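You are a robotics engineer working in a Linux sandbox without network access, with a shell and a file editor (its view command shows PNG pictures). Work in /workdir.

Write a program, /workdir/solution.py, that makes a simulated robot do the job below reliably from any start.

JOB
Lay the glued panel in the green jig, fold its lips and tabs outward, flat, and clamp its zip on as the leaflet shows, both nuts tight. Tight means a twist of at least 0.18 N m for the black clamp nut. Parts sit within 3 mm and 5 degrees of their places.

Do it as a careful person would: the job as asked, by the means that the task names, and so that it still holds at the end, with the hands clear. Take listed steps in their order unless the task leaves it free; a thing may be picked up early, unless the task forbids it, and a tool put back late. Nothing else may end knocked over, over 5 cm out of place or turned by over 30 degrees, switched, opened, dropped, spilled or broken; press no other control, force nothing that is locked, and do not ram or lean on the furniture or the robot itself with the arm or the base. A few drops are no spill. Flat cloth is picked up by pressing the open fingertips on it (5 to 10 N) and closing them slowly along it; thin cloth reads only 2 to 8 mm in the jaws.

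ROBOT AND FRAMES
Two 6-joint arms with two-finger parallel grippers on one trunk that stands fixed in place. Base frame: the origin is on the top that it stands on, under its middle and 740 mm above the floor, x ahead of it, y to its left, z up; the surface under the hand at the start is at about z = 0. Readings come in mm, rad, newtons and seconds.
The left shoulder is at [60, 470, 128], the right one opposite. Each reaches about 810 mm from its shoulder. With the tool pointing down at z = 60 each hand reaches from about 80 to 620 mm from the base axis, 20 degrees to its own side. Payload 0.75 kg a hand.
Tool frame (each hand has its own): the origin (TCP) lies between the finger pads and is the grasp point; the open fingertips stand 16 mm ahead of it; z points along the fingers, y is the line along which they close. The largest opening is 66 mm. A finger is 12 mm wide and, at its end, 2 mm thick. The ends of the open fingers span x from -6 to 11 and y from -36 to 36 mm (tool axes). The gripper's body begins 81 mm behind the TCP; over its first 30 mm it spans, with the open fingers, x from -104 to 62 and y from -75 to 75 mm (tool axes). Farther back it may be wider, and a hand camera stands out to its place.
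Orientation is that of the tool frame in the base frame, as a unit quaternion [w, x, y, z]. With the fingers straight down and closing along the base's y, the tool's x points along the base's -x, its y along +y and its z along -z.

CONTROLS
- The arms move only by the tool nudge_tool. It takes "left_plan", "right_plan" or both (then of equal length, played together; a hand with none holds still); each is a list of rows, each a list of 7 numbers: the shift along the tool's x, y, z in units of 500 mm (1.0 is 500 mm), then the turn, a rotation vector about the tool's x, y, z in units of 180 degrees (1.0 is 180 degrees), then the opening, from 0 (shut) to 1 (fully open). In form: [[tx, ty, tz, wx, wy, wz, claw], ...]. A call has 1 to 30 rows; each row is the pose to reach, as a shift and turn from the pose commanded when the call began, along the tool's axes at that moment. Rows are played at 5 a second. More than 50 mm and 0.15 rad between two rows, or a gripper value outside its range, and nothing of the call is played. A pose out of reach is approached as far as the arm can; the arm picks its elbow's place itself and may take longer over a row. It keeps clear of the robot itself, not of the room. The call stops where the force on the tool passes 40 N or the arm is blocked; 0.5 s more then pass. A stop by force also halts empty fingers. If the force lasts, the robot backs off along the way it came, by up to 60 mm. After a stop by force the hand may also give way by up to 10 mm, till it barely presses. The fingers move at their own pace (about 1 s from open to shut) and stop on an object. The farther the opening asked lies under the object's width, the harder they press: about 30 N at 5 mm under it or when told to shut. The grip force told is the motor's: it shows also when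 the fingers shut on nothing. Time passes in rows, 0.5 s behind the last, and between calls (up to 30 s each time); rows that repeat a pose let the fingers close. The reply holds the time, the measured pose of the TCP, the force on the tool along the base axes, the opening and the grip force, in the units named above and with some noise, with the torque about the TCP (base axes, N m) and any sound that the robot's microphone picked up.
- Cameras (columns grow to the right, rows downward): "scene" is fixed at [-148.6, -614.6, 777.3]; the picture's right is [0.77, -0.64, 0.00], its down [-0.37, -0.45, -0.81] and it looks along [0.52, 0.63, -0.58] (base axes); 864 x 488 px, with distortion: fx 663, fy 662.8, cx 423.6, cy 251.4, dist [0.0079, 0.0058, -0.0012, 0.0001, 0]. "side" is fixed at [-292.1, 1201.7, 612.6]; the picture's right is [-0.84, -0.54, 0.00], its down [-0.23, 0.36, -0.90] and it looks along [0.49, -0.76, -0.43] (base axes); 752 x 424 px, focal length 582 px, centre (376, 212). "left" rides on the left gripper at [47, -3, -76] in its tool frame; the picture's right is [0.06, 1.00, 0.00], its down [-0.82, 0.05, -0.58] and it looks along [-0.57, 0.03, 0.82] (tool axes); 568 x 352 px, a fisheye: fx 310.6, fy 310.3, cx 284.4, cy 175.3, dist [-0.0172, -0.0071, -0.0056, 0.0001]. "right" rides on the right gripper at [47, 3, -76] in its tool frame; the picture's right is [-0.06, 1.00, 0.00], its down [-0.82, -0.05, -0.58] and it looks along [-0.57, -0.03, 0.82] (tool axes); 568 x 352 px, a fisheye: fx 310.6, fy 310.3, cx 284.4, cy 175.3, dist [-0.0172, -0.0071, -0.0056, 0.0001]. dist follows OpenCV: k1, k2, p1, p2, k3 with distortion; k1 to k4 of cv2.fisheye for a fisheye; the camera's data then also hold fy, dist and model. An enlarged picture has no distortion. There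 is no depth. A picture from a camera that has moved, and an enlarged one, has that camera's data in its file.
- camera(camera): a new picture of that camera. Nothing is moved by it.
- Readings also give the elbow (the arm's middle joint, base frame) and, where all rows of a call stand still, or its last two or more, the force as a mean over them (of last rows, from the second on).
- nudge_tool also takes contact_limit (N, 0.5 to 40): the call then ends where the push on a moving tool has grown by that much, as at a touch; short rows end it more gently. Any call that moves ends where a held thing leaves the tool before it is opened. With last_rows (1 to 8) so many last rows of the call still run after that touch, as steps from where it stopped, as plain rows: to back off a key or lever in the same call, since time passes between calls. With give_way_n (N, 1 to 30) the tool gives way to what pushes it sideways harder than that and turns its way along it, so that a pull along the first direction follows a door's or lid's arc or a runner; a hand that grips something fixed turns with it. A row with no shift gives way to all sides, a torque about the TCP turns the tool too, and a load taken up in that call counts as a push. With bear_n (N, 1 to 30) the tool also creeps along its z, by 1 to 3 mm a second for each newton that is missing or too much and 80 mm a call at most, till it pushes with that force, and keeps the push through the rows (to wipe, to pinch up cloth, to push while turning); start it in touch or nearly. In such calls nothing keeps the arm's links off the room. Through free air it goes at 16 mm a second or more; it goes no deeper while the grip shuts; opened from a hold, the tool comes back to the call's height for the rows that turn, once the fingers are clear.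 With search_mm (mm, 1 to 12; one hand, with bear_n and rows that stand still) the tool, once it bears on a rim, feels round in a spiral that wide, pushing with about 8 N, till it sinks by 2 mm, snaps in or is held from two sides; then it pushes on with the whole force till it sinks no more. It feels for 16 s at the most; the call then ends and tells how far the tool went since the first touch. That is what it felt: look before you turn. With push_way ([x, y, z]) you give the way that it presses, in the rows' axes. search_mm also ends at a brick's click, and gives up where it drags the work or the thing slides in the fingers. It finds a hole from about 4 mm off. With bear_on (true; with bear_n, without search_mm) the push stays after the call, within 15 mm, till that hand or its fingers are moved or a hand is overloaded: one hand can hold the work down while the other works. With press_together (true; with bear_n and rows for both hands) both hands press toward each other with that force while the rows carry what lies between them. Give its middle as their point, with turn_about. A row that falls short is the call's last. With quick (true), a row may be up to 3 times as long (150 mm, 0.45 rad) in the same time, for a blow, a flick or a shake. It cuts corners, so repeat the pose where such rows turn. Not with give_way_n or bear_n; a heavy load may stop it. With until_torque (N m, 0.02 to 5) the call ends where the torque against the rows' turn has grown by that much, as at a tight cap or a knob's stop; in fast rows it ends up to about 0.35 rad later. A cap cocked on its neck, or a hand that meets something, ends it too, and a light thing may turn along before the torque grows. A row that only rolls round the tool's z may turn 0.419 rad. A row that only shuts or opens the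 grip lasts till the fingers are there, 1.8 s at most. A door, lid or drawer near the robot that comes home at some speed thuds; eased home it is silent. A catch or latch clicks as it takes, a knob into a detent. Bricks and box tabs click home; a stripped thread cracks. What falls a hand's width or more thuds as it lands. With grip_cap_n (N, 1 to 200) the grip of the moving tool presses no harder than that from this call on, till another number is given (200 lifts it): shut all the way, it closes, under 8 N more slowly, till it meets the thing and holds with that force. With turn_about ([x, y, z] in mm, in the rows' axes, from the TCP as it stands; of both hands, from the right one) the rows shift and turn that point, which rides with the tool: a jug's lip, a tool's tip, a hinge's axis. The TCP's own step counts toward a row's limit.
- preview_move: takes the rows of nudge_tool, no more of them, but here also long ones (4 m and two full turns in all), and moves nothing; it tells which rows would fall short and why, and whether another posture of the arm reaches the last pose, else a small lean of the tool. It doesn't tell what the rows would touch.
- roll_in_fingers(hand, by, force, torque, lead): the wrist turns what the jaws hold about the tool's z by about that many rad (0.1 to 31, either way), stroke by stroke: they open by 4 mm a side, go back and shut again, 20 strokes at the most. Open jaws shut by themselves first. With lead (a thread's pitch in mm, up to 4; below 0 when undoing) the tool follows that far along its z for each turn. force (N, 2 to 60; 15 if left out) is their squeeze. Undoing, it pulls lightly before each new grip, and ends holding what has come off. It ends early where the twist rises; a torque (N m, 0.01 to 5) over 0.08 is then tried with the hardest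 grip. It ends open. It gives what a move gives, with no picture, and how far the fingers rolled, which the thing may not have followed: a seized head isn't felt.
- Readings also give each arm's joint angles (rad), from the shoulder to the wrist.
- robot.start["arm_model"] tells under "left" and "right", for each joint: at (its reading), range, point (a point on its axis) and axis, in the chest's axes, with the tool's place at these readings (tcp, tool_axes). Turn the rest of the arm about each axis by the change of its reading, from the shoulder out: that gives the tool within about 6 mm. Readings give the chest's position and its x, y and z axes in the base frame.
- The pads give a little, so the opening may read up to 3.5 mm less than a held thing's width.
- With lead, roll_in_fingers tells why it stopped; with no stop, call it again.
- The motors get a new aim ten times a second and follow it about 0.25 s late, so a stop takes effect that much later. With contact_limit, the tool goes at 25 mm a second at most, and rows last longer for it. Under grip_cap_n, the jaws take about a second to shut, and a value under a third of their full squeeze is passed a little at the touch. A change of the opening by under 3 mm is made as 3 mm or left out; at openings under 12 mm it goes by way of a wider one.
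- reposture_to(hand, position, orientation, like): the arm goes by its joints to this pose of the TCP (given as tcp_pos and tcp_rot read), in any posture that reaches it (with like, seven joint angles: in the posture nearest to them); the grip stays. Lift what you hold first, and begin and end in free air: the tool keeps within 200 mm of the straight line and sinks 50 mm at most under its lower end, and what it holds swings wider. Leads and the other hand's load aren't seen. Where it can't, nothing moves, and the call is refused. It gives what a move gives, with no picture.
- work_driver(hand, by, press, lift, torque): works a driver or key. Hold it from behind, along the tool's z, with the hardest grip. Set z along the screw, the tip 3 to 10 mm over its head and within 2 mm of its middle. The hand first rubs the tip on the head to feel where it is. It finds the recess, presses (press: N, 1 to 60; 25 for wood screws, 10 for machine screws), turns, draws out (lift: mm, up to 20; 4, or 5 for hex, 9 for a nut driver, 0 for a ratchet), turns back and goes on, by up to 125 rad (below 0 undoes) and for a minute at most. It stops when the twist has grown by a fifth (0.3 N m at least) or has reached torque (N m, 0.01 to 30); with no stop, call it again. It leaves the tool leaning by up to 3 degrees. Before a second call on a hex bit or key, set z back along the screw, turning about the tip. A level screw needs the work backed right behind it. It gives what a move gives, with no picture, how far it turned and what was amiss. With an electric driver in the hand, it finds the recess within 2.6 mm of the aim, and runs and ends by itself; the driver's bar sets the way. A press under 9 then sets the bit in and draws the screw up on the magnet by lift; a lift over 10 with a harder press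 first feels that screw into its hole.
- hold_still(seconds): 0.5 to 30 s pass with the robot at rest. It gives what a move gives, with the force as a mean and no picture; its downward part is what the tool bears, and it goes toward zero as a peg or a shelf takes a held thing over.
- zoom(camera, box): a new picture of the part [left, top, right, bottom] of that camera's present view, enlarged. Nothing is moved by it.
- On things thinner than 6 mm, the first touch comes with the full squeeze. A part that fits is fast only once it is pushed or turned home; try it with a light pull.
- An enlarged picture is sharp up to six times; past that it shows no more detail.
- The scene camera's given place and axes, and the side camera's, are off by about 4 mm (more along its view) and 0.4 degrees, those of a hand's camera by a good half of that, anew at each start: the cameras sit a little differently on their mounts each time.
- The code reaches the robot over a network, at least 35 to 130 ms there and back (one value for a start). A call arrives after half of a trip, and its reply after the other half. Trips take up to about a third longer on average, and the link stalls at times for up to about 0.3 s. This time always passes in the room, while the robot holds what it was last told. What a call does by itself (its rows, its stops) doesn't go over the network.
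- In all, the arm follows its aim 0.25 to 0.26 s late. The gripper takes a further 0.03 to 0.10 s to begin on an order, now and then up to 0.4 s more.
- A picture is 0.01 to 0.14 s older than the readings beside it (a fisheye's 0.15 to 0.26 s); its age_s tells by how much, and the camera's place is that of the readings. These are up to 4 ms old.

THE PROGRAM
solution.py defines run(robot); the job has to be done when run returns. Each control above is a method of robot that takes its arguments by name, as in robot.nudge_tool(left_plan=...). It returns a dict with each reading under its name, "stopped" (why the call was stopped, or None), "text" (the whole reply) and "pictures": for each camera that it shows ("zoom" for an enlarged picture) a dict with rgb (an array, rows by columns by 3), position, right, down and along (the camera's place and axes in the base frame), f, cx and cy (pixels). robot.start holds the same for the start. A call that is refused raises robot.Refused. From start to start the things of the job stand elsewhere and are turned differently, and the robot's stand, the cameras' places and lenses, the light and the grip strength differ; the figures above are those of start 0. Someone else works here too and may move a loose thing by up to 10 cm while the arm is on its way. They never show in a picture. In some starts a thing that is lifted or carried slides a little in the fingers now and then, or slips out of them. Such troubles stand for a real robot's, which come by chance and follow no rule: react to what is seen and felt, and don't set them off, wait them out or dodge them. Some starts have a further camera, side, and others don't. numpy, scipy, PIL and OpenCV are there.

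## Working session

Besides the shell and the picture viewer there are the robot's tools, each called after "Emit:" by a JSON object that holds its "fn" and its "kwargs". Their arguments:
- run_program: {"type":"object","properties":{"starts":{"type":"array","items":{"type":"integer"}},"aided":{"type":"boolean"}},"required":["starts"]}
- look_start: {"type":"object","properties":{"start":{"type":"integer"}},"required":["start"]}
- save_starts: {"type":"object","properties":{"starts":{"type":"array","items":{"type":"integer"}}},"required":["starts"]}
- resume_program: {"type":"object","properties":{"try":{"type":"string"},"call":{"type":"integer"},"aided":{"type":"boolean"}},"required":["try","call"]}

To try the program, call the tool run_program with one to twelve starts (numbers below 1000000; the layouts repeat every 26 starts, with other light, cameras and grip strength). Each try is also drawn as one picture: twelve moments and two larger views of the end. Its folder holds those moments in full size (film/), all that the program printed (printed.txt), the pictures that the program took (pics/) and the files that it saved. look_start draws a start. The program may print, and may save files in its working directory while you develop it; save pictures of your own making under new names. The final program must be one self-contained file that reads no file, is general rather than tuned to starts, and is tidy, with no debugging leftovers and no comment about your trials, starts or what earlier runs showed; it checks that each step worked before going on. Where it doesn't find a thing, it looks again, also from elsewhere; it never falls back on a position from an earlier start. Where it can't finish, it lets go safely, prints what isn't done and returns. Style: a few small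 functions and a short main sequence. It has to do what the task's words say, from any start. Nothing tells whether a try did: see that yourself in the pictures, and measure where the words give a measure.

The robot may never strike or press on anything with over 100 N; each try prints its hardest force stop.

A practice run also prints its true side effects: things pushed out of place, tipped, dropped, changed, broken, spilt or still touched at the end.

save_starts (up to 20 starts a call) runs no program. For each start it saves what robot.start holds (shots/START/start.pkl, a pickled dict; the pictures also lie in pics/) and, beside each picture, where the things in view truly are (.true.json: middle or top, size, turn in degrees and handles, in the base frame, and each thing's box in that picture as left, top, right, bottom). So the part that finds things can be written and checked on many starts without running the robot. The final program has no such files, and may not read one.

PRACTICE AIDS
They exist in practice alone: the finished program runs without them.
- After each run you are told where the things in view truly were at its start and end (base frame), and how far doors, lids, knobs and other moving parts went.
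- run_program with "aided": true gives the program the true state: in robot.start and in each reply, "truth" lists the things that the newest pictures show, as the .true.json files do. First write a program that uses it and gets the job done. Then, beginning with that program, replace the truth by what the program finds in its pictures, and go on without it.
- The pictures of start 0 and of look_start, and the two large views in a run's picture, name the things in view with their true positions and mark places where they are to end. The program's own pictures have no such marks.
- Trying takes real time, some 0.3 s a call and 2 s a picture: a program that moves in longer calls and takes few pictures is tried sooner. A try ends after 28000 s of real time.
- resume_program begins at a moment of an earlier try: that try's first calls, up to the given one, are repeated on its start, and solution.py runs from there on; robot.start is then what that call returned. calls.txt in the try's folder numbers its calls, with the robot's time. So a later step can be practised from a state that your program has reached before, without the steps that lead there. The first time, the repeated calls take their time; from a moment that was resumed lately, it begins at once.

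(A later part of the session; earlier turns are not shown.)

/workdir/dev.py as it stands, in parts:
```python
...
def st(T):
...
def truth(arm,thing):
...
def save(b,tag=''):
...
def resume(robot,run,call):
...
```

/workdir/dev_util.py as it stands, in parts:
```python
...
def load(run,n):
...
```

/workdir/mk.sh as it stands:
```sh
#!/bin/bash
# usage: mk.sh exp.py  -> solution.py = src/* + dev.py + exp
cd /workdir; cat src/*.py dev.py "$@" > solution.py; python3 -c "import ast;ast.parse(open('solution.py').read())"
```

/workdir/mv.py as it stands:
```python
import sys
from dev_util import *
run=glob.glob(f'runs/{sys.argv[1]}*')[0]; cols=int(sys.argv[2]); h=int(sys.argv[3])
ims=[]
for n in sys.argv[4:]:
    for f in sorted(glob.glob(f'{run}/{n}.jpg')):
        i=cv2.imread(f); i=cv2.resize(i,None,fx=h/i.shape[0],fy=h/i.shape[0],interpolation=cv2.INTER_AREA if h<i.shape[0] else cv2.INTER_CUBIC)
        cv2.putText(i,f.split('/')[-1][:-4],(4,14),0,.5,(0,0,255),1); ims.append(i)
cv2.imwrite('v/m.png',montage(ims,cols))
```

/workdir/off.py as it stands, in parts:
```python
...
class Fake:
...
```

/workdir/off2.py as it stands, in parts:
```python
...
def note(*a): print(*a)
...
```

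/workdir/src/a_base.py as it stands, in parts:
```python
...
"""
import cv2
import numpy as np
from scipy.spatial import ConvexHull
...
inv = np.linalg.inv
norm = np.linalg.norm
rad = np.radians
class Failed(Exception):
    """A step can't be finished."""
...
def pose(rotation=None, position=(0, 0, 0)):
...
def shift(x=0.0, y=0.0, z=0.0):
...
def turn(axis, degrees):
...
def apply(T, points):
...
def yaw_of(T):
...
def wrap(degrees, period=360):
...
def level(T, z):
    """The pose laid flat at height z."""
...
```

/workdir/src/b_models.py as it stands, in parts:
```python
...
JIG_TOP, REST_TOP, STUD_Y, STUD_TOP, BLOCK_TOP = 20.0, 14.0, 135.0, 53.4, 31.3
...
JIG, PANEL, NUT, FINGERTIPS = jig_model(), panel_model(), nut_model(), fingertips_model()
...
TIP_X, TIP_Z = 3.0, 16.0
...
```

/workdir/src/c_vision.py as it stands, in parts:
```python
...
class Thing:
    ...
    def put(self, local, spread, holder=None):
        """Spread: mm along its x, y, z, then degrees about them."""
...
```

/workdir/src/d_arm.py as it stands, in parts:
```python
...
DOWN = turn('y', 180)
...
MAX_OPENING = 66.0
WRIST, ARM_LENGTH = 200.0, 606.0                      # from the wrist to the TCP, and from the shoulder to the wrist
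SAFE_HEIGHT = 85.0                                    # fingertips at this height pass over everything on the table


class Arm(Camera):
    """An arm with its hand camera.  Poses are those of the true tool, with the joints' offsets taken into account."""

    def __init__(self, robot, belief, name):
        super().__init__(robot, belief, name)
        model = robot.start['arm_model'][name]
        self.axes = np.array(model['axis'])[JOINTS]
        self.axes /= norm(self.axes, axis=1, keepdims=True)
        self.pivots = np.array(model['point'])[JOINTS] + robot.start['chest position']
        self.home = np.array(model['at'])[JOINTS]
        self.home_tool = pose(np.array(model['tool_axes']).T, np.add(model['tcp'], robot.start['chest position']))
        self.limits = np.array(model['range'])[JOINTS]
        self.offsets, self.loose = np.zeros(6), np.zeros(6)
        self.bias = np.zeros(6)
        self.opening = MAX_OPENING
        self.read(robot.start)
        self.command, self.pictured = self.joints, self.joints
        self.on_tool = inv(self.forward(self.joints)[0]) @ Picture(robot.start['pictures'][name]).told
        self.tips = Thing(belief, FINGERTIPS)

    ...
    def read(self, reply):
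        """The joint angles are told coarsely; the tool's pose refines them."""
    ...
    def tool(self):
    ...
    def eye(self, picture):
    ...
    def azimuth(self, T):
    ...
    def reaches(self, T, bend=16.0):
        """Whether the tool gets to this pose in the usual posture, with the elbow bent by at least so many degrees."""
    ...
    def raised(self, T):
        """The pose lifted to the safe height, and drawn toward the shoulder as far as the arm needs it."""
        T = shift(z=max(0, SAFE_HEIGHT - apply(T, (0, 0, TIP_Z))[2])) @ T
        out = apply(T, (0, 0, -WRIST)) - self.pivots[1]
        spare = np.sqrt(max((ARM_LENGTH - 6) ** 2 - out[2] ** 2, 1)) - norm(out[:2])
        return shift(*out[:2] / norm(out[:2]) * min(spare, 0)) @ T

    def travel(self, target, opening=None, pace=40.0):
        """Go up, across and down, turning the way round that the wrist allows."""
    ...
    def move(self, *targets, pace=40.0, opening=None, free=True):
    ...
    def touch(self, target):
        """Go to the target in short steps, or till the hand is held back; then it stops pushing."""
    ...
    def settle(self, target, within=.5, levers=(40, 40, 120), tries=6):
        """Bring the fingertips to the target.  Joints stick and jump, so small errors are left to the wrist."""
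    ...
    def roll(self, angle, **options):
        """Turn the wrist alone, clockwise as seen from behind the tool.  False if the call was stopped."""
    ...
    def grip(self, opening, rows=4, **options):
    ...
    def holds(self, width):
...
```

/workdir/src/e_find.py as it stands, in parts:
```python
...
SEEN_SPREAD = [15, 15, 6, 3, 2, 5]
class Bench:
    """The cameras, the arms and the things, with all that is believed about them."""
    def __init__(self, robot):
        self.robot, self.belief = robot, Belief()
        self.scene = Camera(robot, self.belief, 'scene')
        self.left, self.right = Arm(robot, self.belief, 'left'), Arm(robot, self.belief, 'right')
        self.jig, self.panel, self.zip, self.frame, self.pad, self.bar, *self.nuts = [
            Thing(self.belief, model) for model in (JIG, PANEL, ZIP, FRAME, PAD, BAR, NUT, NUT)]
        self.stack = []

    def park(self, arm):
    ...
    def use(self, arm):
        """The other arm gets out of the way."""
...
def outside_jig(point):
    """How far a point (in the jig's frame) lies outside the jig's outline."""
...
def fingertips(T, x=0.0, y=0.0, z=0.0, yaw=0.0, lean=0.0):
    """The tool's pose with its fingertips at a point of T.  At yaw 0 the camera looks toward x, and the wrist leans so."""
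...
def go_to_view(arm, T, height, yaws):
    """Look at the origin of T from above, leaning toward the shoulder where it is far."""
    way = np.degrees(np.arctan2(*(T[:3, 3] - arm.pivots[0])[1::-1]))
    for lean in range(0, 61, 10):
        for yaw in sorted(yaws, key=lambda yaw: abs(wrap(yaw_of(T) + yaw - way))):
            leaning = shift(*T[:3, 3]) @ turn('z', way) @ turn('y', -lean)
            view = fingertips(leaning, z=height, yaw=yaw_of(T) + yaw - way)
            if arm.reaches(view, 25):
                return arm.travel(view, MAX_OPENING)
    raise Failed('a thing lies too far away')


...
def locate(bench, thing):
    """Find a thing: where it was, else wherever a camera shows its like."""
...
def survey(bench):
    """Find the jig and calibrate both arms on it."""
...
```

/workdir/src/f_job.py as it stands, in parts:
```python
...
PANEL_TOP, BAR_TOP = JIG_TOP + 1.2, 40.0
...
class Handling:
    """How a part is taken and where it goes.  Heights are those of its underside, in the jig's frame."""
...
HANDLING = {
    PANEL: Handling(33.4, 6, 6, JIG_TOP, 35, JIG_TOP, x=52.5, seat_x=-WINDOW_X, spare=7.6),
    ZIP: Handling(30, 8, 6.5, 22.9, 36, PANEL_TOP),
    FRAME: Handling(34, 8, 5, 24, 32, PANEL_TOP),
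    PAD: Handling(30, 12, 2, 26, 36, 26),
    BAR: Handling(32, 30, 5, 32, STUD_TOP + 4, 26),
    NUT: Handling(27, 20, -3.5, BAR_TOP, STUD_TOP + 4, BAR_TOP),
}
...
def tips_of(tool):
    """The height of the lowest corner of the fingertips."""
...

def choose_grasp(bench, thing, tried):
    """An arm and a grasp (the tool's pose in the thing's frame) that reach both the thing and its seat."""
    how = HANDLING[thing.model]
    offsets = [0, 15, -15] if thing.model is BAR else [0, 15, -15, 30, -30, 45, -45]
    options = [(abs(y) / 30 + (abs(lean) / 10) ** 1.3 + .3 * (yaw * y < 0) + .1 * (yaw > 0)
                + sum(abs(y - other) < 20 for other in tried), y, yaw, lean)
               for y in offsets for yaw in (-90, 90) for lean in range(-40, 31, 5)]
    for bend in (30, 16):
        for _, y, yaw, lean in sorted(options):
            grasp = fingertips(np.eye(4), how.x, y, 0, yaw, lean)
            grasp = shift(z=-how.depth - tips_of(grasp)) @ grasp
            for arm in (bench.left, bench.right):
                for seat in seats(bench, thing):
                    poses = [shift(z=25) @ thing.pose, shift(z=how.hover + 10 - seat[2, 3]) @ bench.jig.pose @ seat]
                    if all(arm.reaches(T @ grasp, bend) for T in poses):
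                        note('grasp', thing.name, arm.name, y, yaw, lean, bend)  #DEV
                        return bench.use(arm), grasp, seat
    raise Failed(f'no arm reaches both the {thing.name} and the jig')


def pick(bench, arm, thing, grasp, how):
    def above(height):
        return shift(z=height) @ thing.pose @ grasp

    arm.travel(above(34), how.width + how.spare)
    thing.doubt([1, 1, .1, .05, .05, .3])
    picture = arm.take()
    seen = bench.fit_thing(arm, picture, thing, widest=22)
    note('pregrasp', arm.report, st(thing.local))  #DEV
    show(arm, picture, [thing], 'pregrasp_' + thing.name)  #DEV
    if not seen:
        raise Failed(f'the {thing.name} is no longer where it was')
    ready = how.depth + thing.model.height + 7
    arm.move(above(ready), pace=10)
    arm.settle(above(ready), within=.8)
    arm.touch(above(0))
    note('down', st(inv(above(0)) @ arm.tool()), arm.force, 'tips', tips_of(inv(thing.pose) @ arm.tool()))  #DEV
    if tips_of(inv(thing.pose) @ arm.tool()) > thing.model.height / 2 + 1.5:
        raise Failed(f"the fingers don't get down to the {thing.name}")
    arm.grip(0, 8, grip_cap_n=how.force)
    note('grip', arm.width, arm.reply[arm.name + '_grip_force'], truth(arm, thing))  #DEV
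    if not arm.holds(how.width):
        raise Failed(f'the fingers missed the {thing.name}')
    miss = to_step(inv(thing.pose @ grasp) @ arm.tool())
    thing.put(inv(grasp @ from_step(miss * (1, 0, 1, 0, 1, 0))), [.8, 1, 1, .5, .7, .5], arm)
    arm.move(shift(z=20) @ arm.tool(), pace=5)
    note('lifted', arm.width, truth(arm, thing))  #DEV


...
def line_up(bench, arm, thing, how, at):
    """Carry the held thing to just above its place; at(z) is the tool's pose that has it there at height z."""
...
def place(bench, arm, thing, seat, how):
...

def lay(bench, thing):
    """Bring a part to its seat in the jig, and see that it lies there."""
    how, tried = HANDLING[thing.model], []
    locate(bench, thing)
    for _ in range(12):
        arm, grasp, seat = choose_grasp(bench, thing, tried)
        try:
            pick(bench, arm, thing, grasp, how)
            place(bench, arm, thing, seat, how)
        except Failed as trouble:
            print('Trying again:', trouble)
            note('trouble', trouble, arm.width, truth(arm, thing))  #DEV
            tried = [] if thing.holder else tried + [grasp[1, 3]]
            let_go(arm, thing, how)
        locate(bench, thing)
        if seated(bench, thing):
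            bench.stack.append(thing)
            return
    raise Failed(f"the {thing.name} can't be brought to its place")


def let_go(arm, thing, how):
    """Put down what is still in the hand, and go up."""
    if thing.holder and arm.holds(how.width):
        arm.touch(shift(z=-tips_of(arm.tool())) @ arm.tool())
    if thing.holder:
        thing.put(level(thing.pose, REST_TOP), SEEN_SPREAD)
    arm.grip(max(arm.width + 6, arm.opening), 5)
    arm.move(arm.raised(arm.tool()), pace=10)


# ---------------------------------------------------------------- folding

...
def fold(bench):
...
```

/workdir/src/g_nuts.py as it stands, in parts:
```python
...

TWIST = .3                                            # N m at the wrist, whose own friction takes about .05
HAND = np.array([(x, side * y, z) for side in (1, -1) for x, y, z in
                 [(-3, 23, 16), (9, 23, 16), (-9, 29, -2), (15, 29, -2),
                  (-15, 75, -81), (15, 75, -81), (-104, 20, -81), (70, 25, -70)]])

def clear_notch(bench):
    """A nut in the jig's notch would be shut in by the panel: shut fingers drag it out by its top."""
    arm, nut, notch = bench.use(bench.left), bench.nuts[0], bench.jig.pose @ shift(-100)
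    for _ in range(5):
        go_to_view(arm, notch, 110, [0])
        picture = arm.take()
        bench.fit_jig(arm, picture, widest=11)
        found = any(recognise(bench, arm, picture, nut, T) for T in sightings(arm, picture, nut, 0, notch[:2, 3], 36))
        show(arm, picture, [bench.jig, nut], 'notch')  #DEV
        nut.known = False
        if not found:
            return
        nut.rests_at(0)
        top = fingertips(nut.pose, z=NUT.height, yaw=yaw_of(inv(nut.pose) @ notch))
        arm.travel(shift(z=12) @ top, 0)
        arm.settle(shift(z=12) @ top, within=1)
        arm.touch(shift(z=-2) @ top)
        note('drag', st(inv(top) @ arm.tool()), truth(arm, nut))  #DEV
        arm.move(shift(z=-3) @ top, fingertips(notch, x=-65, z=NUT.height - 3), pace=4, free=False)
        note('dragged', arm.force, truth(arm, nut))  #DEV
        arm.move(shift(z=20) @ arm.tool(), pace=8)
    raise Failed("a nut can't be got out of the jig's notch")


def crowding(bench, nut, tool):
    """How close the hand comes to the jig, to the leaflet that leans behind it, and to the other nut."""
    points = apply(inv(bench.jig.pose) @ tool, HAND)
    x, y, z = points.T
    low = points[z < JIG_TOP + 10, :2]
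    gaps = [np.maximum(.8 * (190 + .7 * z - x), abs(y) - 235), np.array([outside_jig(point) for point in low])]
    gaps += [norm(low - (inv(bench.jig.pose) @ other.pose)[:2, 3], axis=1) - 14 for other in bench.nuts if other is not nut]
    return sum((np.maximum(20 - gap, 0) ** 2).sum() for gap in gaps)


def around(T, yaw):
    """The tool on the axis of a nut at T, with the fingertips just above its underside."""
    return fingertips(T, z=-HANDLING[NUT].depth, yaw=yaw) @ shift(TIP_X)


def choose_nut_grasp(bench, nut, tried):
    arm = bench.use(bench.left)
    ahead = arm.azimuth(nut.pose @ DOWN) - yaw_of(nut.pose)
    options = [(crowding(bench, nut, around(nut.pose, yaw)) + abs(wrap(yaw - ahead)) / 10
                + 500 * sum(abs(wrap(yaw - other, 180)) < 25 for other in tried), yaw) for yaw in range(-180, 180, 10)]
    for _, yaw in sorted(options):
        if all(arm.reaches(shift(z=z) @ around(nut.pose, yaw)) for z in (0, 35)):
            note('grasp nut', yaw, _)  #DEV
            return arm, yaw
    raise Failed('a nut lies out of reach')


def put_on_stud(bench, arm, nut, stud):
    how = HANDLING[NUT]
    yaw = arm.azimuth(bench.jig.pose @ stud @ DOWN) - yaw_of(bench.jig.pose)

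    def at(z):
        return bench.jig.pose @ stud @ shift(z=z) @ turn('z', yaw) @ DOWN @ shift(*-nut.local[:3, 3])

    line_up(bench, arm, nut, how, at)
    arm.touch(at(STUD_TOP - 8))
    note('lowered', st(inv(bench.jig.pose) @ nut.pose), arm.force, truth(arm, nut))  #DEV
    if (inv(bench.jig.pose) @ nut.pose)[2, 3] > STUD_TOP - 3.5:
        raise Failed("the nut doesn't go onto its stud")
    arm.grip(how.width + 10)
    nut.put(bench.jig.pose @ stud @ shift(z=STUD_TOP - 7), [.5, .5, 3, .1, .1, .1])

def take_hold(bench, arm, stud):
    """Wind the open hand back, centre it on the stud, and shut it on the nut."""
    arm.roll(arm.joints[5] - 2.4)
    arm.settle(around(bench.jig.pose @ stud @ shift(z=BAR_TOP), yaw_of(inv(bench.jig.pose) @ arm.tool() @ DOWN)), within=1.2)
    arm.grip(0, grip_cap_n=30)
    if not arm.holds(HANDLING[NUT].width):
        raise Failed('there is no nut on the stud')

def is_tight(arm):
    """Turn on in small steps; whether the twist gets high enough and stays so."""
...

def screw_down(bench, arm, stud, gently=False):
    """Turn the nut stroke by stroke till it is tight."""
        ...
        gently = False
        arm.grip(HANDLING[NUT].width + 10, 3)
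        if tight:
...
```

```bash
cd /workdir; cat > e8.py <<'E'
def main(robot):
    b=resume(robot,'045_start1',404); bench=b
    studs = [shift(y=STUD_Y), shift(y=-STUD_Y)]
    for k,n in ((0,12),(1,12),(0,70)):
        arm, seat = bench.left, bench.jig.pose @ studs[k] @ shift(z=BAR_TOP)
        hold = around(seat, arm.azimuth(seat @ DOWN) - yaw_of(seat))
        arm.travel(shift(z=20) @ hold); arm.settle(shift(z=20) @ hold, within=1); arm.touch(hold)
        take_hold(b,arm,studs[k]); out=[]
        if n>20: arm.grip(0,grip_cap_n=200)
        for i in range(n):
            arm.roll(.035); out.append(f"{arm.twist}/{truth(arm,b.nuts[k]).split(' y')[1].split()[0][:-2]}")
            if 'sound' in arm.reply['text'] or 'crack' in arm.reply['text']: note(arm.reply['text'][-200:]); break
        note(k,' '.join(out)); arm.grip(37,3); arm.move(shift(z=30) @ arm.tool(), pace=8)
E
./mk.sh e8.py
```

```text
(no output)
```

Emit:
{"fn": "resume_program", "kwargs": {"try": "045_start1", "call": 404, "aided": true}}

```text
start 1: the program crashed; ended at 745 s after 9 calls; force stops 0; side effects: none; picture: runs/046_start1/film.png
truly, at the start (base frame, mm): glued purse panel middle [335.0, 416.0, 15.0], turned -88.0 degrees; black zip middle [317.0, -147.0, 17.0], turned 34.0 degrees; white stiffener frame middle [354.0, -202.0, 15.0], turned 34.0 degrees; red press pad middle [439.0, 149.0, 17.0], turned -91.0 degrees; press bar middle [503.0, 148.0, 18.0], turned -91.0 degrees; black clamp nut middle [133.0, 341.0, 8.0], turned 90.0 degrees; black clamp nut middle [582.0, 373.0, 8.0], turned -56.0 degrees; letter e type middle [388.0, -467.0, 20.0], turned -90.0 degrees; letter r type middle [388.0, -511.0, 20.0], turned 90.0 degrees; letter t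 type middle [442.0, -489.0, 20.0], turned -90.0 degrees; letter m type middle [442.0, -533.0, 20.0], turned -90.0 degrees; slotted plate middle [370.0, -365.0, 17.0], turned 0.0 degrees; type board middle [415.0, -555.0, 5.0], turned -90.0 degrees; plate rest middle [370.0, -365.0, 7.0], turned -90.0 degrees; leaflet middle [609.0, -555.0, 133.0], turned -90.0 degrees; lower window lip middle [359.0, 416.0, 19.0], turned to 68.0 degrees (shut 0.0, open 110.0)
truly, at the end (base frame, mm): glued purse panel middle [305.0, 115.0, 21.0], turned -90.0 degrees; black zip middle [336.0, 115.0, 25.0], turned -90.0 degrees; white stiffener frame middle [336.0, 115.0, 24.0], turned -90.0 degrees; red press pad middle [336.0, 116.0, 28.0], turned -90.0 degrees; press bar middle [336.0, 114.0, 36.0], turned -90.0 degrees; black clamp nut middle [336.0, 250.0, 47.0], turned 71.0 degrees; black clamp nut middle [582.0, 373.0, 8.0], turned -56.0 degrees; letter e type middle [388.0, -467.0, 20.0], turned -90.0 degrees; letter r type middle [388.0, -511.0, 20.0], turned 90.0 degrees; slotted plate middle [370.0, -365.0, 17.0], turned 0.0 degrees; plate rest middle [370.0, -365.0, 7.0], turned -90.0 degrees; letter t type middle [442.0, -489.0, 20.0], turned -90.0 degrees; letter m type middle [442.0, -533.0, 20.0], turned -90.0 degrees; type board middle [415.0, -555.0, 5.0], turned -90.0 degrees; leaflet middle [609.0, -555.0, 133.0], turned -90.0 degrees; zip rest middle [335.0, -174.0, 7.0], turned -56.0 degrees
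truly, parts that move: lower window lip turns from 0 (shut) to 110 (open) degrees: 68 at the start, 68 to 68 on the way, 68 at the end
Traceback (most recent call last):
  File "solution.py", line 1346, in run
    try: main(robot)
         ~~~~^^^^^^^
  File "solution.py", line 1377, in main
    arm.travel(shift(z=20) @ hold); arm.settle(shift(z=20) @ hold, within=1); arm.touch(hold)
                                                                              ~~~~~~~~~^^^^^^
  File "solution.py", line 711, in touch
    self.follow(self.route([between(start, target, aim / norm(way))], 2), free=False)
                ~~~~~~~~~~^^^^^^^^^^^^^^^^^^^^^^^^^^^^^^^^^^^^^^^^^^^^^^
  File "solution.py", line 625, in route
    raise Failed(f"the {self.name} hand can't reach its place")
<run_path>.Failed: the left hand can't reach its place
```

```bash
cd /workdir; cat runs/046_start1/log.txt | grep -vE 'touch|jig [0-9]|False \['
```

```text
(no output)
```

```bash
cd /workdir; sed -i "s/b=resume(robot,'045_start1',404); bench=b/b=resume(robot,'041_start1',225); bench=b; [locate(b,n) for n in b.nuts]; [fasten(b,n,shift(y=y)) for n,y in zip(b.nuts,(135,-135))]/" e8.py; ./mk.sh e8.py
```

```text
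(no output)
```

Emit:
{"fn": "resume_program", "kwargs": {"try": "041_start1", "call": 225, "aided": true}}

```text
start 1: the program ran to its end; ended at 866 s after 315 calls; force stops 1, the hardest at 50 N; side effects: none; picture: runs/047_start1/film.png
truly, at the start (base frame, mm): glued purse panel middle [335.0, 416.0, 15.0], turned -88.0 degrees; black zip middle [317.0, -147.0, 17.0], turned 34.0 degrees; white stiffener frame middle [354.0, -202.0, 15.0], turned 34.0 degrees; red press pad middle [439.0, 149.0, 17.0], turned -91.0 degrees; press bar middle [503.0, 148.0, 18.0], turned -91.0 degrees; black clamp nut middle [133.0, 341.0, 8.0], turned 90.0 degrees; black clamp nut middle [582.0, 373.0, 8.0], turned -56.0 degrees; letter e type middle [388.0, -467.0, 20.0], turned -90.0 degrees; letter r type middle [388.0, -511.0, 20.0], turned 90.0 degrees; letter t type middle [442.0, -489.0, 20.0], turned -90.0 degrees; letter m type middle [442.0, -533.0, 20.0], turned -90.0 degrees; slotted plate middle [370.0, -365.0, 17.0], turned 0.0 degrees; type board middle [415.0, -555.0, 5.0], turned -90.0 degrees; plate rest middle [370.0, -365.0, 7.0], turned -90.0 degrees; leaflet middle [609.0, -555.0, 133.0], turned -90.0 degrees; lower window lip middle [359.0, 416.0, 19.0], turned to 68.0 degrees (shut 0.0, open 110.0)
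truly, at the end (base frame, mm): glued purse panel middle [305.0, 115.0, 21.0], turned -90.0 degrees; white stiffener frame middle [336.0, 115.0, 24.0], turned -90.0 degrees; red press pad middle [336.0, 116.0, 28.0], turned -90.0 degrees; press bar middle [336.0, 114.0, 36.0], turned -90.0 degrees; black clamp nut middle [336.0, 250.0, 47.0], turned 61.0 degrees; black clamp nut middle [335.0, -20.0, 47.0], turned -51.0 degrees; panel rest middle [335.0, 416.0, 7.0], turned -88.0 degrees; bar rest middle [463.0, 145.0, 7.0], turned -87.0 degrees; letter e type middle [388.0, -467.0, 20.0], turned -90.0 degrees; letter r type middle [388.0, -511.0, 20.0], turned 90.0 degrees; slotted plate middle [370.0, -365.0, 17.0], turned 0.0 degrees; plate rest middle [370.0, -365.0, 7.0], turned -90.0 degrees; letter t type middle [442.0, -489.0, 20.0], turned -90.0 degrees; letter m type middle [442.0, -533.0, 20.0], turned -90.0 degrees; type board middle [415.0, -555.0, 5.0], turned -90.0 degrees; leaflet middle [609.0, -555.0, 133.0], turned -90.0 degrees
truly, parts that move: lower window lip turns from 0 (shut) to 110 (open) degrees: 68 at the start, 68 to 68 on the way, 68 at the end
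```

```bash
cd /workdir; cat runs/047_start1/log.txt | grep -E 'twists|/|trouble|lowered|sound|crack'
```

```text
[227] recognise nut scene 0.7 24/24 e12/12 s-0.25 True [133.48 339.17  -0.44  -0.     0.    -0.  ]
[227] recognise nut scene 0.7 24/24 e12/12 s-0.24 True [583.18 371.61  -0.42  -0.     0.     0.  ]
[227] recognise nut scene 0.2 7/24 e3/12 s0.00 False [738. -54.  -0.  -0.  -0.  -0.]
[227] recognise nut scene 0.3 10/24 e6/12 s0.04 False [400. 563.   0.   0.   0.   0.]
[227] recognise nut scene 0.2 4/20 e0/9 s0.01 False [-74. -82.   0.  -0.  -0.  -0.]
[227] recognise nut scene 0.0 7/24 e3/12 s0.02 False [147. 504.   0.   0.  -0.   0.]
[229] jig 0.5 105/114 e44/50 s-0.03
[229] recognise nut left 0.0 23/24 e12/12 s-0.00 True [133.57 337.42  -0.8   -0.    -0.     0.  ]
[231] recognise nut scene 0.6 24/24 e12/12 s-0.24 True [583.33 371.53  -0.4   -0.     0.     0.  ]
[231] recognise nut scene 0.2 7/24 e3/12 s0.01 False [738. -54.  -0.  -0.  -0.  -0.]
[231] recognise nut scene 0.3 10/24 e6/12 s0.04 False [400. 563.   0.   0.   0.   0.]
[231] recognise nut scene 0.1 4/18 e0/8 s0.01 False [-74. -82.   0.   0.  -0.  -0.]
[231] recognise nut scene 0.0 6/24 e2/12 s0.02 False [148. 503.   0.   0.  -0.   0.]
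[233] jig 0.0 0/0 e0/0 s0.00
[233] recognise nut left 0.0 24/24 e12/12 s-0.00 True [581.22 370.    -0.61  -0.    -0.     0.  ]
[235] jig 0.8 104/112 e42/48 s-0.06
[235] recognise nut left 0.0 22/24 e10/12 s-0.01 True [133.73 337.34  -0.61  -0.    -0.    -0.  ]
[237] pregrasp 0.8 21/24 e11/12 s-0.15 [133.13 336.94  -0.02  -0.    -0.    -0.  ]
[251] jig 2.2 41/42 e18/19 s-0.19
[251] in hand True 0.3 13/13 e8/8 s-0.05 [ -2.04  -0.1   20.97  89.95 155.79   0.02] in jig [ -0.02 134.21  67.35  -0.41   0.07  21.11] TRUE [334.0, 250.0, 76.0] y112.0 t1 [68.0, 84.0]
[259] jig 1.6 39/42 e14/17 s-0.26
[259] in hand True 0.1 13/13 e8/8 s-0.02 [  -2.15   -0.06   21.13  -89.96 -155.81    0.4 ] in jig [  0.69 135.58  57.56   0.45  -0.02  21.08] TRUE [335.0, 251.0, 67.0] y112.0 t1 [59.0, 74.0]
[264] lowered [  0.79 134.65  45.14   0.08   0.11  20.94] [-0.3  0.9 -3. ] TRUE [335.0, 250.0, 54.0] y113.0 t1 [46.0, 62.0]
[305] twists [0.08, 0.43, 0.35]
[309] jig 0.0 0/0 e0/0 s0.00
[309] recognise nut left 0.0 21/24 e12/12 s-0.02 True [581.61 369.67  -0.93  -0.    -0.     0.  ]
[311] pregrasp 0.4 21/24 e12/12 s-0.13 [581.39 369.72  -0.03  -0.    -0.    -0.  ]
[328] jig 1.9 50/50 e25/25 s0.07
[328] in hand True 0.4 14/14 e12/12 s-0.04 [   0.8     0.14   20.93 -126.98 -126.98    0.56] in jig [   5.3  -142.73   76.98   -0.23   -1.05   29.06] TRUE [340.0, -27.0, 86.0] y-28.0 t1 [78.0, 94.0]
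[336] jig 0.3 61/62 e26/26 s-0.06
[336] in hand True 0.0 14/14 e12/12 s-0.00 [   0.81    0.19   21.1  -126.68 -126.68    1.13] in jig [  -0.1  -134.9    53.72    1.26    0.13   29.25] TRUE [334.0, -19.0, 62.0] y-28.0 t1 [54.0, 70.0]
[340] lowered [   0.66 -135.81   44.78    0.76    0.15   29.27] [ 3.5 -6.4 -0.3] TRUE [335.0, -20.0, 53.0] y-28.0 t0 [46.0, 61.0]
[391] twists [0.19, 0.22, 0.33, 0.36]
[423] 0 0.4/83 0.41/81 0.44/79 0.45/78 0.54/76 0.5/74 0.57/72 0.55/72 0.56/71 0.53/71 0.61/70 0.55/70
[452] 1 0.37/-30 0.31/-32 0.35/-34 0.38/-36 0.41/-38 0.45/-40 0.48/-42 0.52/-43 0.56/-45 0.55/-47 0.58/-49 0.58/-51
[538] 0 0.13/70 0.25/70 0.31/70 0.42/70 0.55/69 0.56/69 0.63/69 0.64/67 0.56/67 0.51/66 0.51/66 0.48/66 0.57/65 0.56/65 0.54/65 0.35/65 0.49/64 0.61/64 0.32/64 0.1/64 0.11/64 0.16/64 0.24/64 0.24/63 0.31/63 0.33/63 0.49/63 0.22/63 0.62/63 0.75/62 0.7/62 0.8/61 0.46/61 0.02/61 -0.08/61 0.08/61 0.1/61 0.09/61 0.11/61 0.19/61 0.28/61 0.3/61 0.28/61 0.36/61 0.41/61 0.07/61 0.14/61 0.13/61 0.08/61 0.2/61 0.18/61 0.2/61 0.19/61 0.23/61 0.18/61 0.08/61 0.27/61 -0.03/61 0.0/61 0.04/61 -0.01/61 0.01/61 -0.01/61 -0.01/61 0.03/61 -0.03/61 0.04/61 0.09/61 0.09/61 0.01/61
```

```bash
cd /workdir; python3 - <<'E'
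import pickle
R=pickle.load(open('runs/047_start1/rec.pkl','rb'))
last=None
for i,(k,kw,r) in enumerate(R['calls']):
    br=[t['centre'] for t in r.get('truth',[]) if t['name']=='bar rest']
    if r['stopped'] or (br and last and abs(br[0][0]-last[0])>1): print(i+226,k,r['t'],r['stopped'],r.get('left_tcp_pos'),br,len(kw.get('left_plan',[])))
    if br: last=br[0]
E
grep -A3 -B12 '^\[328\] in hand' runs/047_start1/log.txt | cut -c1-150 | tail -22
```

```text
302 nudge_tool 546.7 stopped in row 3 (left hand): the torque grew by the amount asked; the commanded pose is now the measured one [340.4, 249.8, 60.4] [[471.0, 148.0, 7.0]] 12
310 nudge_tool 562.0 None [578.5, 378.6, 54.8] [[463.0, 145.0, 7.0]] 24
387 nudge_tool 705.7 stopped in row 4 (left hand): the torque grew by the amount asked; the commanded pose is now the measured one [340.0, -24.6, 59.4] [[463.0, 145.0, 7.0]] 12
530 nudge_tool 856.4 stopped in row 1 (left hand): the force on the tool passed its limit at 50 N (the readings are from after the stop); the commanded pose is now the measured one [323.6, 259.7, 57.6] [[463.0, 145.0, 7.0]] 1
[309] recognise nut left 0.0 21/24 e12/12 s-0.02 True [581.61 369.67  -0.93  -0.    -0.     0.  ]
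[309] grasp nut -90 759.7441355413578
[311] pregrasp 0.4 21/24 e12/12 s-0.13 [581.39 369.72  -0.03  -0.    -0.    -0.  ]
[319]   touch 3.5 4.6 [-2.4  0.8  3.7]
[320]   touch 7.0 7.8 [0.6 1.6 4.8]
[321]   touch 10.5 12.1 [13.6 -1.7 -1.6]
[322]   touch 14.0 15.4 [-0.6  1.5  4.9]
[323]   touch 15.8 16.8 [17.  -3.6 -1. ]
[324] down [-1.38  0.09 -0.42 -0.11 -0.31  0.05] [-5.9  1.3  0.2] tips 3.8860436391692055
[325] grip 26.5 16.7 TRUE [581.0, 373.0, 8.0] y-57.0 t0 [0.0, 15.0]
[326] lifted 26.5 TRUE [582.0, 373.0, 25.0] y-57.0 t0 [17.0, 32.0]
[328] jig 1.9 50/50 e25/25 s0.07
[328] in hand True 0.4 14/14 e12/12 s-0.04 [   0.8     0.14   20.93 -126.98 -126.98    0.56] in jig [   5.3  -142.73   76.98   -0.23   -1.05   29.06] 
[336] jig 0.3 61/62 e26/26 s-0.06
[336] in hand True 0.0 14/14 e12/12 s-0.00 [   0.81    0.19   21.1  -126.68 -126.68    1.13] in jig [  -0.1  -134.9    53.72    1.26    0.13   29.25] 
[337]   touch 3.5 1.6 [ 10.7 -21.4   1.7]
```

```bash
cd /workdir; python3 - <<'E'
import pickle
for run in ('045','047'):
    R=pickle.load(open(f'runs/{run}_start1/rec.pkl','rb'))
    last=None
    for i,(k,kw,r) in enumerate(R['calls']):
        br=[(t['centre'],t['yaw'],t.get('tilt'),t.get('size')) for t in r.get('truth',[]) if t['name']=='leaflet' and t['centre'][1]>-300]
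        if br and br!=last: print(run,i+226,k,r['t'],r.get('left_tcp_pos'),br)
        if br: last=br
E
ls runs/047_start1/film | head -20; python3 mv.py 047_start1 2 420 '309_*' '311_*'
```

```text
045 232 nudge_tool 420.5 [588.9, 375.0, 131.0] [([634.0, 115.0, 133.0], -90.0, 0, [420.0, 193.0, 265.0])]
047 232 nudge_tool 420.6 [589.1, 376.4, 128.3] [([634.0, 115.0, 133.0], -90.0, 0, [420.0, 193.0, 265.0])]
047 310 nudge_tool 562.0 [578.5, 378.6, 54.8] [([616.0, 69.0, 133.0], -87.0, 0, [420.0, 193.0, 265.0])]
047 312 nudge_tool 563.7 [582.5, 372.6, 39.4] [([620.0, 59.0, 133.0], -88.0, 0, [420.0, 193.0, 265.0])]
047 315 nudge_tool 567.9 [582.5, 371.6, 36.4] [([621.0, 58.0, 133.0], -88.0, 0, [420.0, 193.0, 265.0])]
047 318 nudge_tool 572.0 [583.0, 372.5, 37.0] [([621.0, 57.0, 133.0], -88.0, 0, [420.0, 193.0, 265.0])]
047 319 nudge_tool 573.1 [583.6, 372.2, 32.4] [([622.0, 56.0, 133.0], -88.0, 0, [420.0, 193.0, 265.0])]
047 320 nudge_tool 574.1 [583.3, 371.8, 29.2] [([622.0, 55.0, 133.0], -89.0, 0, [420.0, 193.0, 265.0])]
047 321 nudge_tool 575.1 [582.9, 371.9, 24.9] [([623.0, 54.0, 133.0], -89.0, 0, [420.0, 193.0, 265.0])]
047 322 nudge_tool 575.9 [582.7, 370.6, 21.5] [([623.0, 53.0, 133.0], -89.0, 0, [420.0, 193.0, 265.0])]
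00_404s.png
01_408s.png
02_441s.png
03_466s.png
04_520s.png
05_548s.png
06_609s.png
07_643s.png
08_716s.png
09_756s.png
10_838s.png
11_866s.png
```

View /workdir/v/m.png

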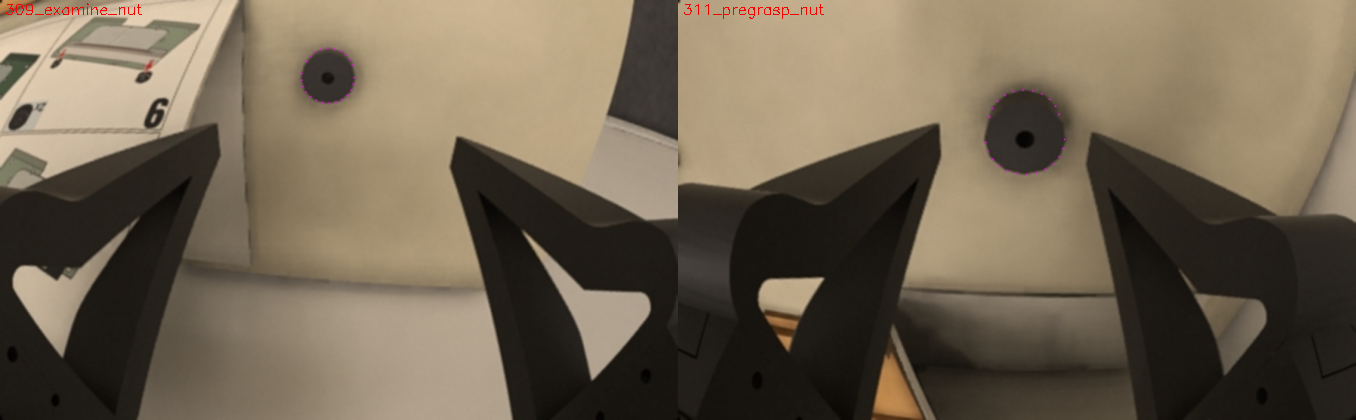

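```bash
cd /workdir; python3 - <<'E'
import json,glob
for s in range(13):
    seen={}
    for f in glob.glob(f'shots/{s}/**/*.true.json',recursive=True):
        T=json.load(open(f)); T=T if isinstance(T,list) else T.get('things',T)
        for t in T:
            if t['name'] in('leaflet','black clamp nut','press bar','red press pad') and t['centre'][1]>-300: seen[(t['name'],tuple(t['centre']))]=t
    print(s,[(k[0].split()[-1],[int(x) for x in k[1][:2]],int(t['yaw'])) for k,t in sorted(seen.items())])
E
```

```text
0 [('nut', [187, 311], 86), ('nut', [575, 447], 150), ('bar', [502, 168], -92), ('pad', [438, 169], -92)]
1 [('nut', [133, 341], 90), ('nut', [582, 373], -56), ('bar', [503, 148], -91), ('pad', [439, 149], -91)]
2 [('nut', [471, 389], 16), ('nut', [482, 475], 19), ('leaflet', [633, 70], -90), ('bar', [502, 115], -90), ('pad', [438, 115], -90)]
3 [('nut', [426, 416], 67), ('nut', [444, 296], 142), ('bar', [492, 97], -91), ('pad', [428, 98], -91)]
4 [('nut', [439, 270], 130), ('nut', [502, 337], -74), ('bar', [502, 115], -90), ('pad', [438, 115], -90)]
5 [('nut', [460, 392], -108), ('nut', [464, 472], 59), ('bar', [502, 115], -90), ('pad', [438, 115], -90)]
6 [('nut', [444, 322], -79), ('nut', [447, 408], 74), ('bar', [502, 115], -90), ('pad', [438, 115], -90)]
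7 [('nut', [415, 315], -116), ('nut', [433, 463], 174), ('leaflet', [637, 84], -91), ('bar', [502, 115], -90), ('pad', [438, 115], -90)]
8 [('nut', [248, 236], -157), ('nut', [479, 526], 110), ('bar', [502, 215], -90), ('pad', [438, 215], -90)]
9 [('nut', [102, 273], 130), ('nut', [470, 441], -74), ('bar', [494, 103], -92), ('pad', [430, 105], -92)]
10 [('nut', [177, 357], 15), ('nut', [497, 444], 108), ('bar', [440, 145], -90), ('pad', [376, 145], -90)]
11 [('nut', [383, 353], -92), ('nut', [433, 264], -112), ('bar', [495, 117], -86), ('pad', [432, 113], -86)]
12 [('nut', [432, 309], -48), ('nut', [522, 421], 77), ('bar', [495, 114], -89), ('pad', [431, 112], -89)]
```

```bash
cd /workdir; python3 - <<'E'
p='/workdir/src/d_arm.py'; s=open(p).read()
s=s.replace("""SAFE_HEIGHT = 85.0                                    # fingertips at this height pass over everything on the table
""","""SAFE_HEIGHT = 85.0                                    # fingertips at this height pass over all but the leaflet
LEAFLET_FOOT, LEAFLET_SLOPE = 180.0, .7               # it stands behind the jig, at this x or more, and leans back
""")
s=s.replace("""    def __init__(self, robot, belief, name):
        super().__init__(robot, belief, name)
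        model =""","""    def __init__(self, robot, belief, name, jig):
        super().__init__(robot, belief, name)
        self.jig, model = jig,""")
s=s.replace("""        T = shift(z=max(0, SAFE_HEIGHT - apply(T, (0, 0, TIP_Z))[2])) @ T
""","""        behind = (inv(self.jig.pose) @ T)[0, 3] - LEAFLET_FOOT if self.jig.known else -np.inf
        height = np.clip(90 + behind / LEAFLET_SLOPE, SAFE_HEIGHT, 185)
        T = shift(z=max(0, height - apply(T, (0, 0, TIP_Z))[2])) @ T
""")
open(p,'w').write(s)
p='/workdir/src/e_find.py'; s=open(p).read()
s=s.replace("""        self.left, self.right = Arm(robot, self.belief, 'left'), Arm(robot, self.belief, 'right')
""","")
s=s.replace("""        self.stack = []
""","""        self.left, self.right = [Arm(robot, self.belief, name, self.jig) for name in ('left', 'right')]
        self.stack = []
""")
s=s.replace("return arm.travel(view, MAX_OPENING)","return arm.travel(arm.raised(view), MAX_OPENING)")
open(p,'w').write(s)

p='/workdir/src/f_job.py'; s=open(p).read()
s=s.replace("NUT: Handling(27, 20, -3.5,","NUT: Handling(27, 20, -2,")
s=s.replace("""def choose_grasp(""",'''def grasp_at(model, y, yaw, lean):
    """The tool's pose in a part's frame, with the fingertips as deep as they are to go."""
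    grasp = fingertips(np.eye(4), HANDLING[model].x, y, 0, yaw, lean)
    return shift(z=-HANDLING[model].depth - tips_of(grasp)) @ grasp


def choose_grasp(''')
s=s.replace("""            grasp = fingertips(np.eye(4), how.x, y, 0, yaw, lean)
            grasp = shift(z=-how.depth - tips_of(grasp)) @ grasp
""","""            grasp = grasp_at(thing.model, y, yaw, lean)
""")
s=s.replace("""        try:
            pick(bench, arm, thing, grasp, how)
            place(bench, arm, thing, seat, how)
        except Failed as trouble:
            print('Trying again:', trouble)
            note('trouble', trouble, arm.width, truth(arm, thing))  #DEV
            tried = [] if thing.holder else tried + [grasp[1, 3]]
            let_go(arm, thing, how)
""","""        tried = [] if carry(bench, arm, thing, grasp, lambda: place(bench, arm, thing, seat, how)) else tried + [grasp[1, 3]]
""")
a=s.index("def let_go("); b=s.index("# ---------------------------------------------------------------- folding")
s=s[:a]+s[b:]
s=s.replace("def lay(bench",'''def put_back(arm, thing, origin):
    """Put down what is still in the hand where it came from, and go up."""
    if thing.holder and arm.holds(HANDLING[thing.model].width):
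        with suppress(Failed):
            arm.travel(shift(z=15) @ origin, pace=30)
        arm.touch(shift(z=(origin - arm.tool())[2, 3]) @ arm.tool())
    if thing.holder:
        thing.put(level(thing.pose, 0 if thing.model is NUT else REST_TOP), SEEN_SPREAD)
    arm.grip(max(arm.width + 6, arm.opening), 5)
    arm.move(arm.raised(arm.tool()), pace=10)


def carry(bench, arm, thing, grasp, deliver):
    """One attempt to pick a thing up and deliver it.  False if the fingers didn't get hold of it."""
    origin, held = thing.pose @ grasp, False
    try:
        pick(bench, arm, thing, grasp, HANDLING[thing.model])
        held = True
        deliver()
    except Failed as trouble:
        print('Trying again:', trouble)
        note('trouble', trouble, arm.width, truth(arm, thing))  #DEV
        put_back(arm, thing, origin)
    return held


def lay(bench''')
open(p,'w').write(s)
p='/workdir/src/a_base.py'; s=open(p).read()
s=s.replace('import cv2\n','from contextlib import suppress\n\nimport cv2\n')
open(p,'w').write(s)

p='/workdir/src/g_nuts.py'; s=open(p).read()
a=s.index("HAND = "); b=s.index("def clear_notch")
s=s[:a]+'''HAND = np.array([(x, side * y, z) for side in (1, -1) for left, right, y, z in      # its outside, open round a nut
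                 [(-3, 9, 23, 16), (-10, 16, 29, -2), (-26, 32, 44, -46), (-104, 70, 75, -81), (-104, 70, 25, -81)]
                 for x in np.linspace(left, right, 5)])


'''+s[b:]
a=s.index("def crowding("); b=s.index("def take_hold(")
s=s[:a]+'''def crowding(bench, nut, tool):
    """How close the hand comes to the jig, to the other nut and to the leaflet, whose ends may lie just beside the nut."""
    points = apply(inv(bench.jig.pose) @ tool, HAND)
    x, y, z = points.T
    here, other = [(inv(bench.jig.pose) @ n.pose)[:2, 3] for n in sorted(bench.nuts, key=lambda n: n is not nut)]
    end = np.clip(abs(here[1]) - 40, 165, 260) if here[0] > LEAFLET_FOOT else 260
    gaps = [np.maximum(.8 * (LEAFLET_FOOT + LEAFLET_SLOPE * z - x), abs(y) - end),
            np.maximum([outside_jig(point) for point in points], z - BAR_TOP),
            np.maximum(norm(points[:, :2] - other, axis=1) - 14, z - NUT.height)]
    return sum(np.maximum(25 - gap.min(), 0) ** 2 for gap in gaps) / 20


def choose_nut_grasp(bench, nut, tried):
    """The roomiest way to take the nut.  Its frame is turned so that the fingers close along its x."""
    arm, ahead = bench.use(bench.left), bench.left.azimuth(nut.pose @ DOWN)
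    grasps = {lean: grasp_at(NUT, -8 * np.sin(rad(lean)), -90, lean) for lean in range(-30, 21, 10)}
    poses = {yaw: shift(*nut.pose[:3, 3]) @ turn('z', yaw + 90) for yaw in range(-180, 180, 15)}
    options = [(crowding(bench, nut, poses[yaw] @ grasps[lean]) + abs(wrap(yaw - ahead)) / 150 + abs(lean) / 8
                + 20 * sum(abs(wrap(yaw - other, 180)) < 25 for other in tried), yaw, lean)
               for yaw in poses for lean in grasps]
    for _, yaw, lean in sorted(options):
        if all(arm.reaches(shift(z=z) @ poses[yaw] @ grasps[lean]) for z in (0, 35)):
            note('grasp nut', yaw, lean, _)  #DEV
            nut.put(poses[yaw], [1, 1, .3, .05, .05, .05])
            return arm, grasps[lean], yaw
    raise Failed('a nut lies out of reach')


def put_on_stud(bench, arm, nut, stud):
    """Slip the held nut over the stud, down to where the thread begins, and let go of it."""
    ahead = arm.azimuth(bench.jig.pose @ stud @ DOWN) - yaw_of(bench.jig.pose)
    yaw = ahead + (90 if (nut.local[2, 1] < .1) else -90)             # a leaning hand leans toward the shoulder

    def at(z):
        return bench.jig.pose @ stud @ shift(z=z) @ turn('z', yaw) @ inv(nut.local)

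    for _ in range(3):
        line_up(bench, arm, nut, HANDLING[NUT], at)
        arm.touch(at(STUD_TOP - 9))
        note('lowered', st(inv(bench.jig.pose) @ nut.pose), arm.force, truth(arm, nut))  #DEV
        if (inv(bench.jig.pose) @ nut.pose)[2, 3] < STUD_TOP - 4:
            arm.grip(NUT_OPENING)
            nut.put(bench.jig.pose @ stud @ shift(z=STUD_TOP - 7), [.5, .5, 3, .1, .1, .1])
            return arm.move(around(bench, stud, yaw_of(arm.tool() @ DOWN)), pace=4)
    raise Failed("the nut doesn't go onto its stud")


def around(bench, stud, yaw):
    """The tool on the stud's axis, with the fingertips just above the bar."""
    return shift(*apply(bench.jig.pose @ stud, (0, 0, BAR_TOP + 3.5 + TIP_Z))) @ turn('z', yaw) @ DOWN


'''+s[b:]
s=s.replace("arm.settle(around(bench.jig.pose @ stud @ shift(z=BAR_TOP), yaw_of(inv(bench.jig.pose) @ arm.tool() @ DOWN)), within=1.2)","arm.settle(around(bench, stud, yaw_of(arm.tool() @ DOWN)), within=1.2)")
s=s.replace("arm.grip(HANDLING[NUT].width + 10, 3)","arm.grip(NUT_OPENING, 3)")
s=s.replace("TWIST = .3 ","NUT_OPENING = 38.0\nTWIST = .3 ")
a=s.index("def screw_down(")
s=s[:a]+'''def screw_down(bench, arm, nut, stud):
    """Turn the nut stroke by stroke till it is tight."""
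    for _ in range(14):
        take_hold(bench, arm, stud)
        tight = not arm.roll(4.8, until_torque=.12) and is_tight(arm)
        note('stroke', round(arm.joints[5], 2), st(inv(bench.jig.pose @ stud) @ arm.tool())[:3], arm.width, arm.force, arm.twist, tight)  #DEV
        arm.grip(NUT_OPENING, 3)
        if tight:
            bench.stack.append(nut)
            return arm.move(shift(z=30) @ arm.tool(), pace=8)
    raise Failed("the nut doesn't get tight")


def fasten(bench, nut, stud):
    """Fetch a nut, put it on a stud and tighten it."""
    def deliver():
        put_on_stud(bench, arm, nut, stud)
        screw_down(bench, arm, nut, stud)

    tried = []
    for _ in range(10):
        locate(bench, nut)
        arm, grasp, yaw = choose_nut_grasp(bench, nut, tried)
        tried = [] if carry(bench, arm, nut, grasp, deliver) else tried + [yaw]
        if nut in bench.stack:
            return
    raise Failed("a nut can't be screwed on")


def clamp(bench):
    for nut in bench.nuts:
        locate(bench, nut)
    for nut, y in zip(bench.nuts, (STUD_Y, -STUD_Y)):
        fasten(bench, nut, shift(y=y))
'''
open(p,'w').write(s)
E
cat > e3.py <<'E'
def main(robot):
    b=Bench(robot); survey(b); save(b,'survey')
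    clear_notch(b)
    lay(b,b.panel); save(b,'panel')
    fold(b); save(b,'fold')
    for t in (b.zip,b.frame,b.pad,b.bar):
        lay(b,t); save(b,t.name)
    clamp(b)
    b.park(b.left); b.park(b.right); robot.camera(camera='scene')
E
cat > m6.py <<'E'
from off2 import *
S=pickle.load(open('shots/1/start.pkl','rb')); b=Bench(Fake(S)); b.use=lambda a:a
for jig,nuts in [((336,115),[(133,341),(582,373)]),((336,115),[(187,311),(575,447)]),((336,115),[(439,270),(502,337)]),((336,115),[(102,273),(433,264)]),((286,165),[(177,357),(497,444)]),((336,215),[(171,215),(479,526)])]:
    b.jig.put(shift(*jig),SEEN_SPREAD)
    for n,p in zip(b.nuts,nuts): n.put(shift(*p),SEEN_SPREAD)
    for n in b.nuts:
        arm,g,yaw=choose_nut_grasp(b,n,[]); print('   ',n.pose[:2,3],'nut in tool',inv(g)[:3,3], inv(g)[2,1].round(2), 'wrist',apply(g,(0,0,-100)))
E
python3 m6.py
```

```text
grasp nut -60 0 0.002947702691948848
    [133. 341.] nut in tool [ 3.  0. 18.] -0.0 wrist [  0.  -3. 118.]
grasp nut 105 20 4.353639628015946
    [582. 373.] nut in tool [ 4.42  0.   20.1 ] 0.34 wrist [  0.   -45.23 111.35]
grasp nut -45 0 0.04229726202413114
    [187. 311.] nut in tool [ 3.  0. 18.] -0.0 wrist [  0.  -3. 118.]
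grasp nut 90 10 1.8950249003073134
    [575. 447.] nut in tool [ 3.9   0.   18.89] 0.17 wrist [  0.   -24.49 116.41]
grasp nut 0 0 0.2353516590491896
    [439. 270.] nut in tool [ 3.  0. 18.] -0.0 wrist [  0.  -3. 118.]
grasp nut 0 -20 11.174082230249507
    [502. 337.] nut in tool [ 1.58 -0.   20.1 ] -0.34 wrist [ -0.    39.59 113.4 ]
grasp nut -75 0 0.01954053055603784
    [102. 273.] nut in tool [ 3.  0. 18.] -0.0 wrist [  0.  -3. 118.]
grasp nut 0 0 0.2426178059139338
    [433. 264.] nut in tool [ 3.  0. 18.] -0.0 wrist [  0.  -3. 118.]
grasp nut -75 0 0.2569743632222026
    [177. 357.] nut in tool [ 3.  0. 18.] -0.0 wrist [  0.  -3. 118.]
grasp nut 120 20 3.6054031338003516
    [497. 444.] nut in tool [ 4.42  0.   20.1 ] 0.34 wrist [  0.   -45.23 111.35]
grasp nut -60 0 0.09299782442880826
    [171. 215.] nut in tool [ 3.  0. 18.] -0.0 wrist [  0.  -3. 118.]
grasp nut 45 0 0.24917204997032116
    [479. 526.] nut in tool [ 3.  0. 18.] -0.0 wrist [  0.  -3. 118.]
```

```bash
cd /workdir; python3 - <<'E'
p='/workdir/src/g_nuts.py'; s=open(p).read()
s=s.replace("grasp_at(NUT, -8 * np.sin","grasp_at(NUT, 8 * np.sin")
a=s.index("    ahead = arm.azimuth(bench.jig.pose @ stud"); b=s.index("    for _ in range(3):\n        line_up")
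s=s[:a]+'''    def turned(yaw):
        return lambda z: bench.jig.pose @ stud @ shift(z=z) @ turn('z', yaw) @ inv(nut.local)

    ahead = arm.azimuth(bench.jig.pose @ stud @ DOWN) - yaw_of(bench.jig.pose) + 90
    ways = [turned(ahead + side * yaw) for yaw in range(0, 151, 30) for side in (1, -1)]
    at = next((at for bend in (30, 16) for at in ways if arm.reaches(at(STUD_TOP + 15), bend)), ways[0])
'''+s[b:]
open(p,'w').write(s)
E
./mk.sh e3.py
```

```text
(no output)
```

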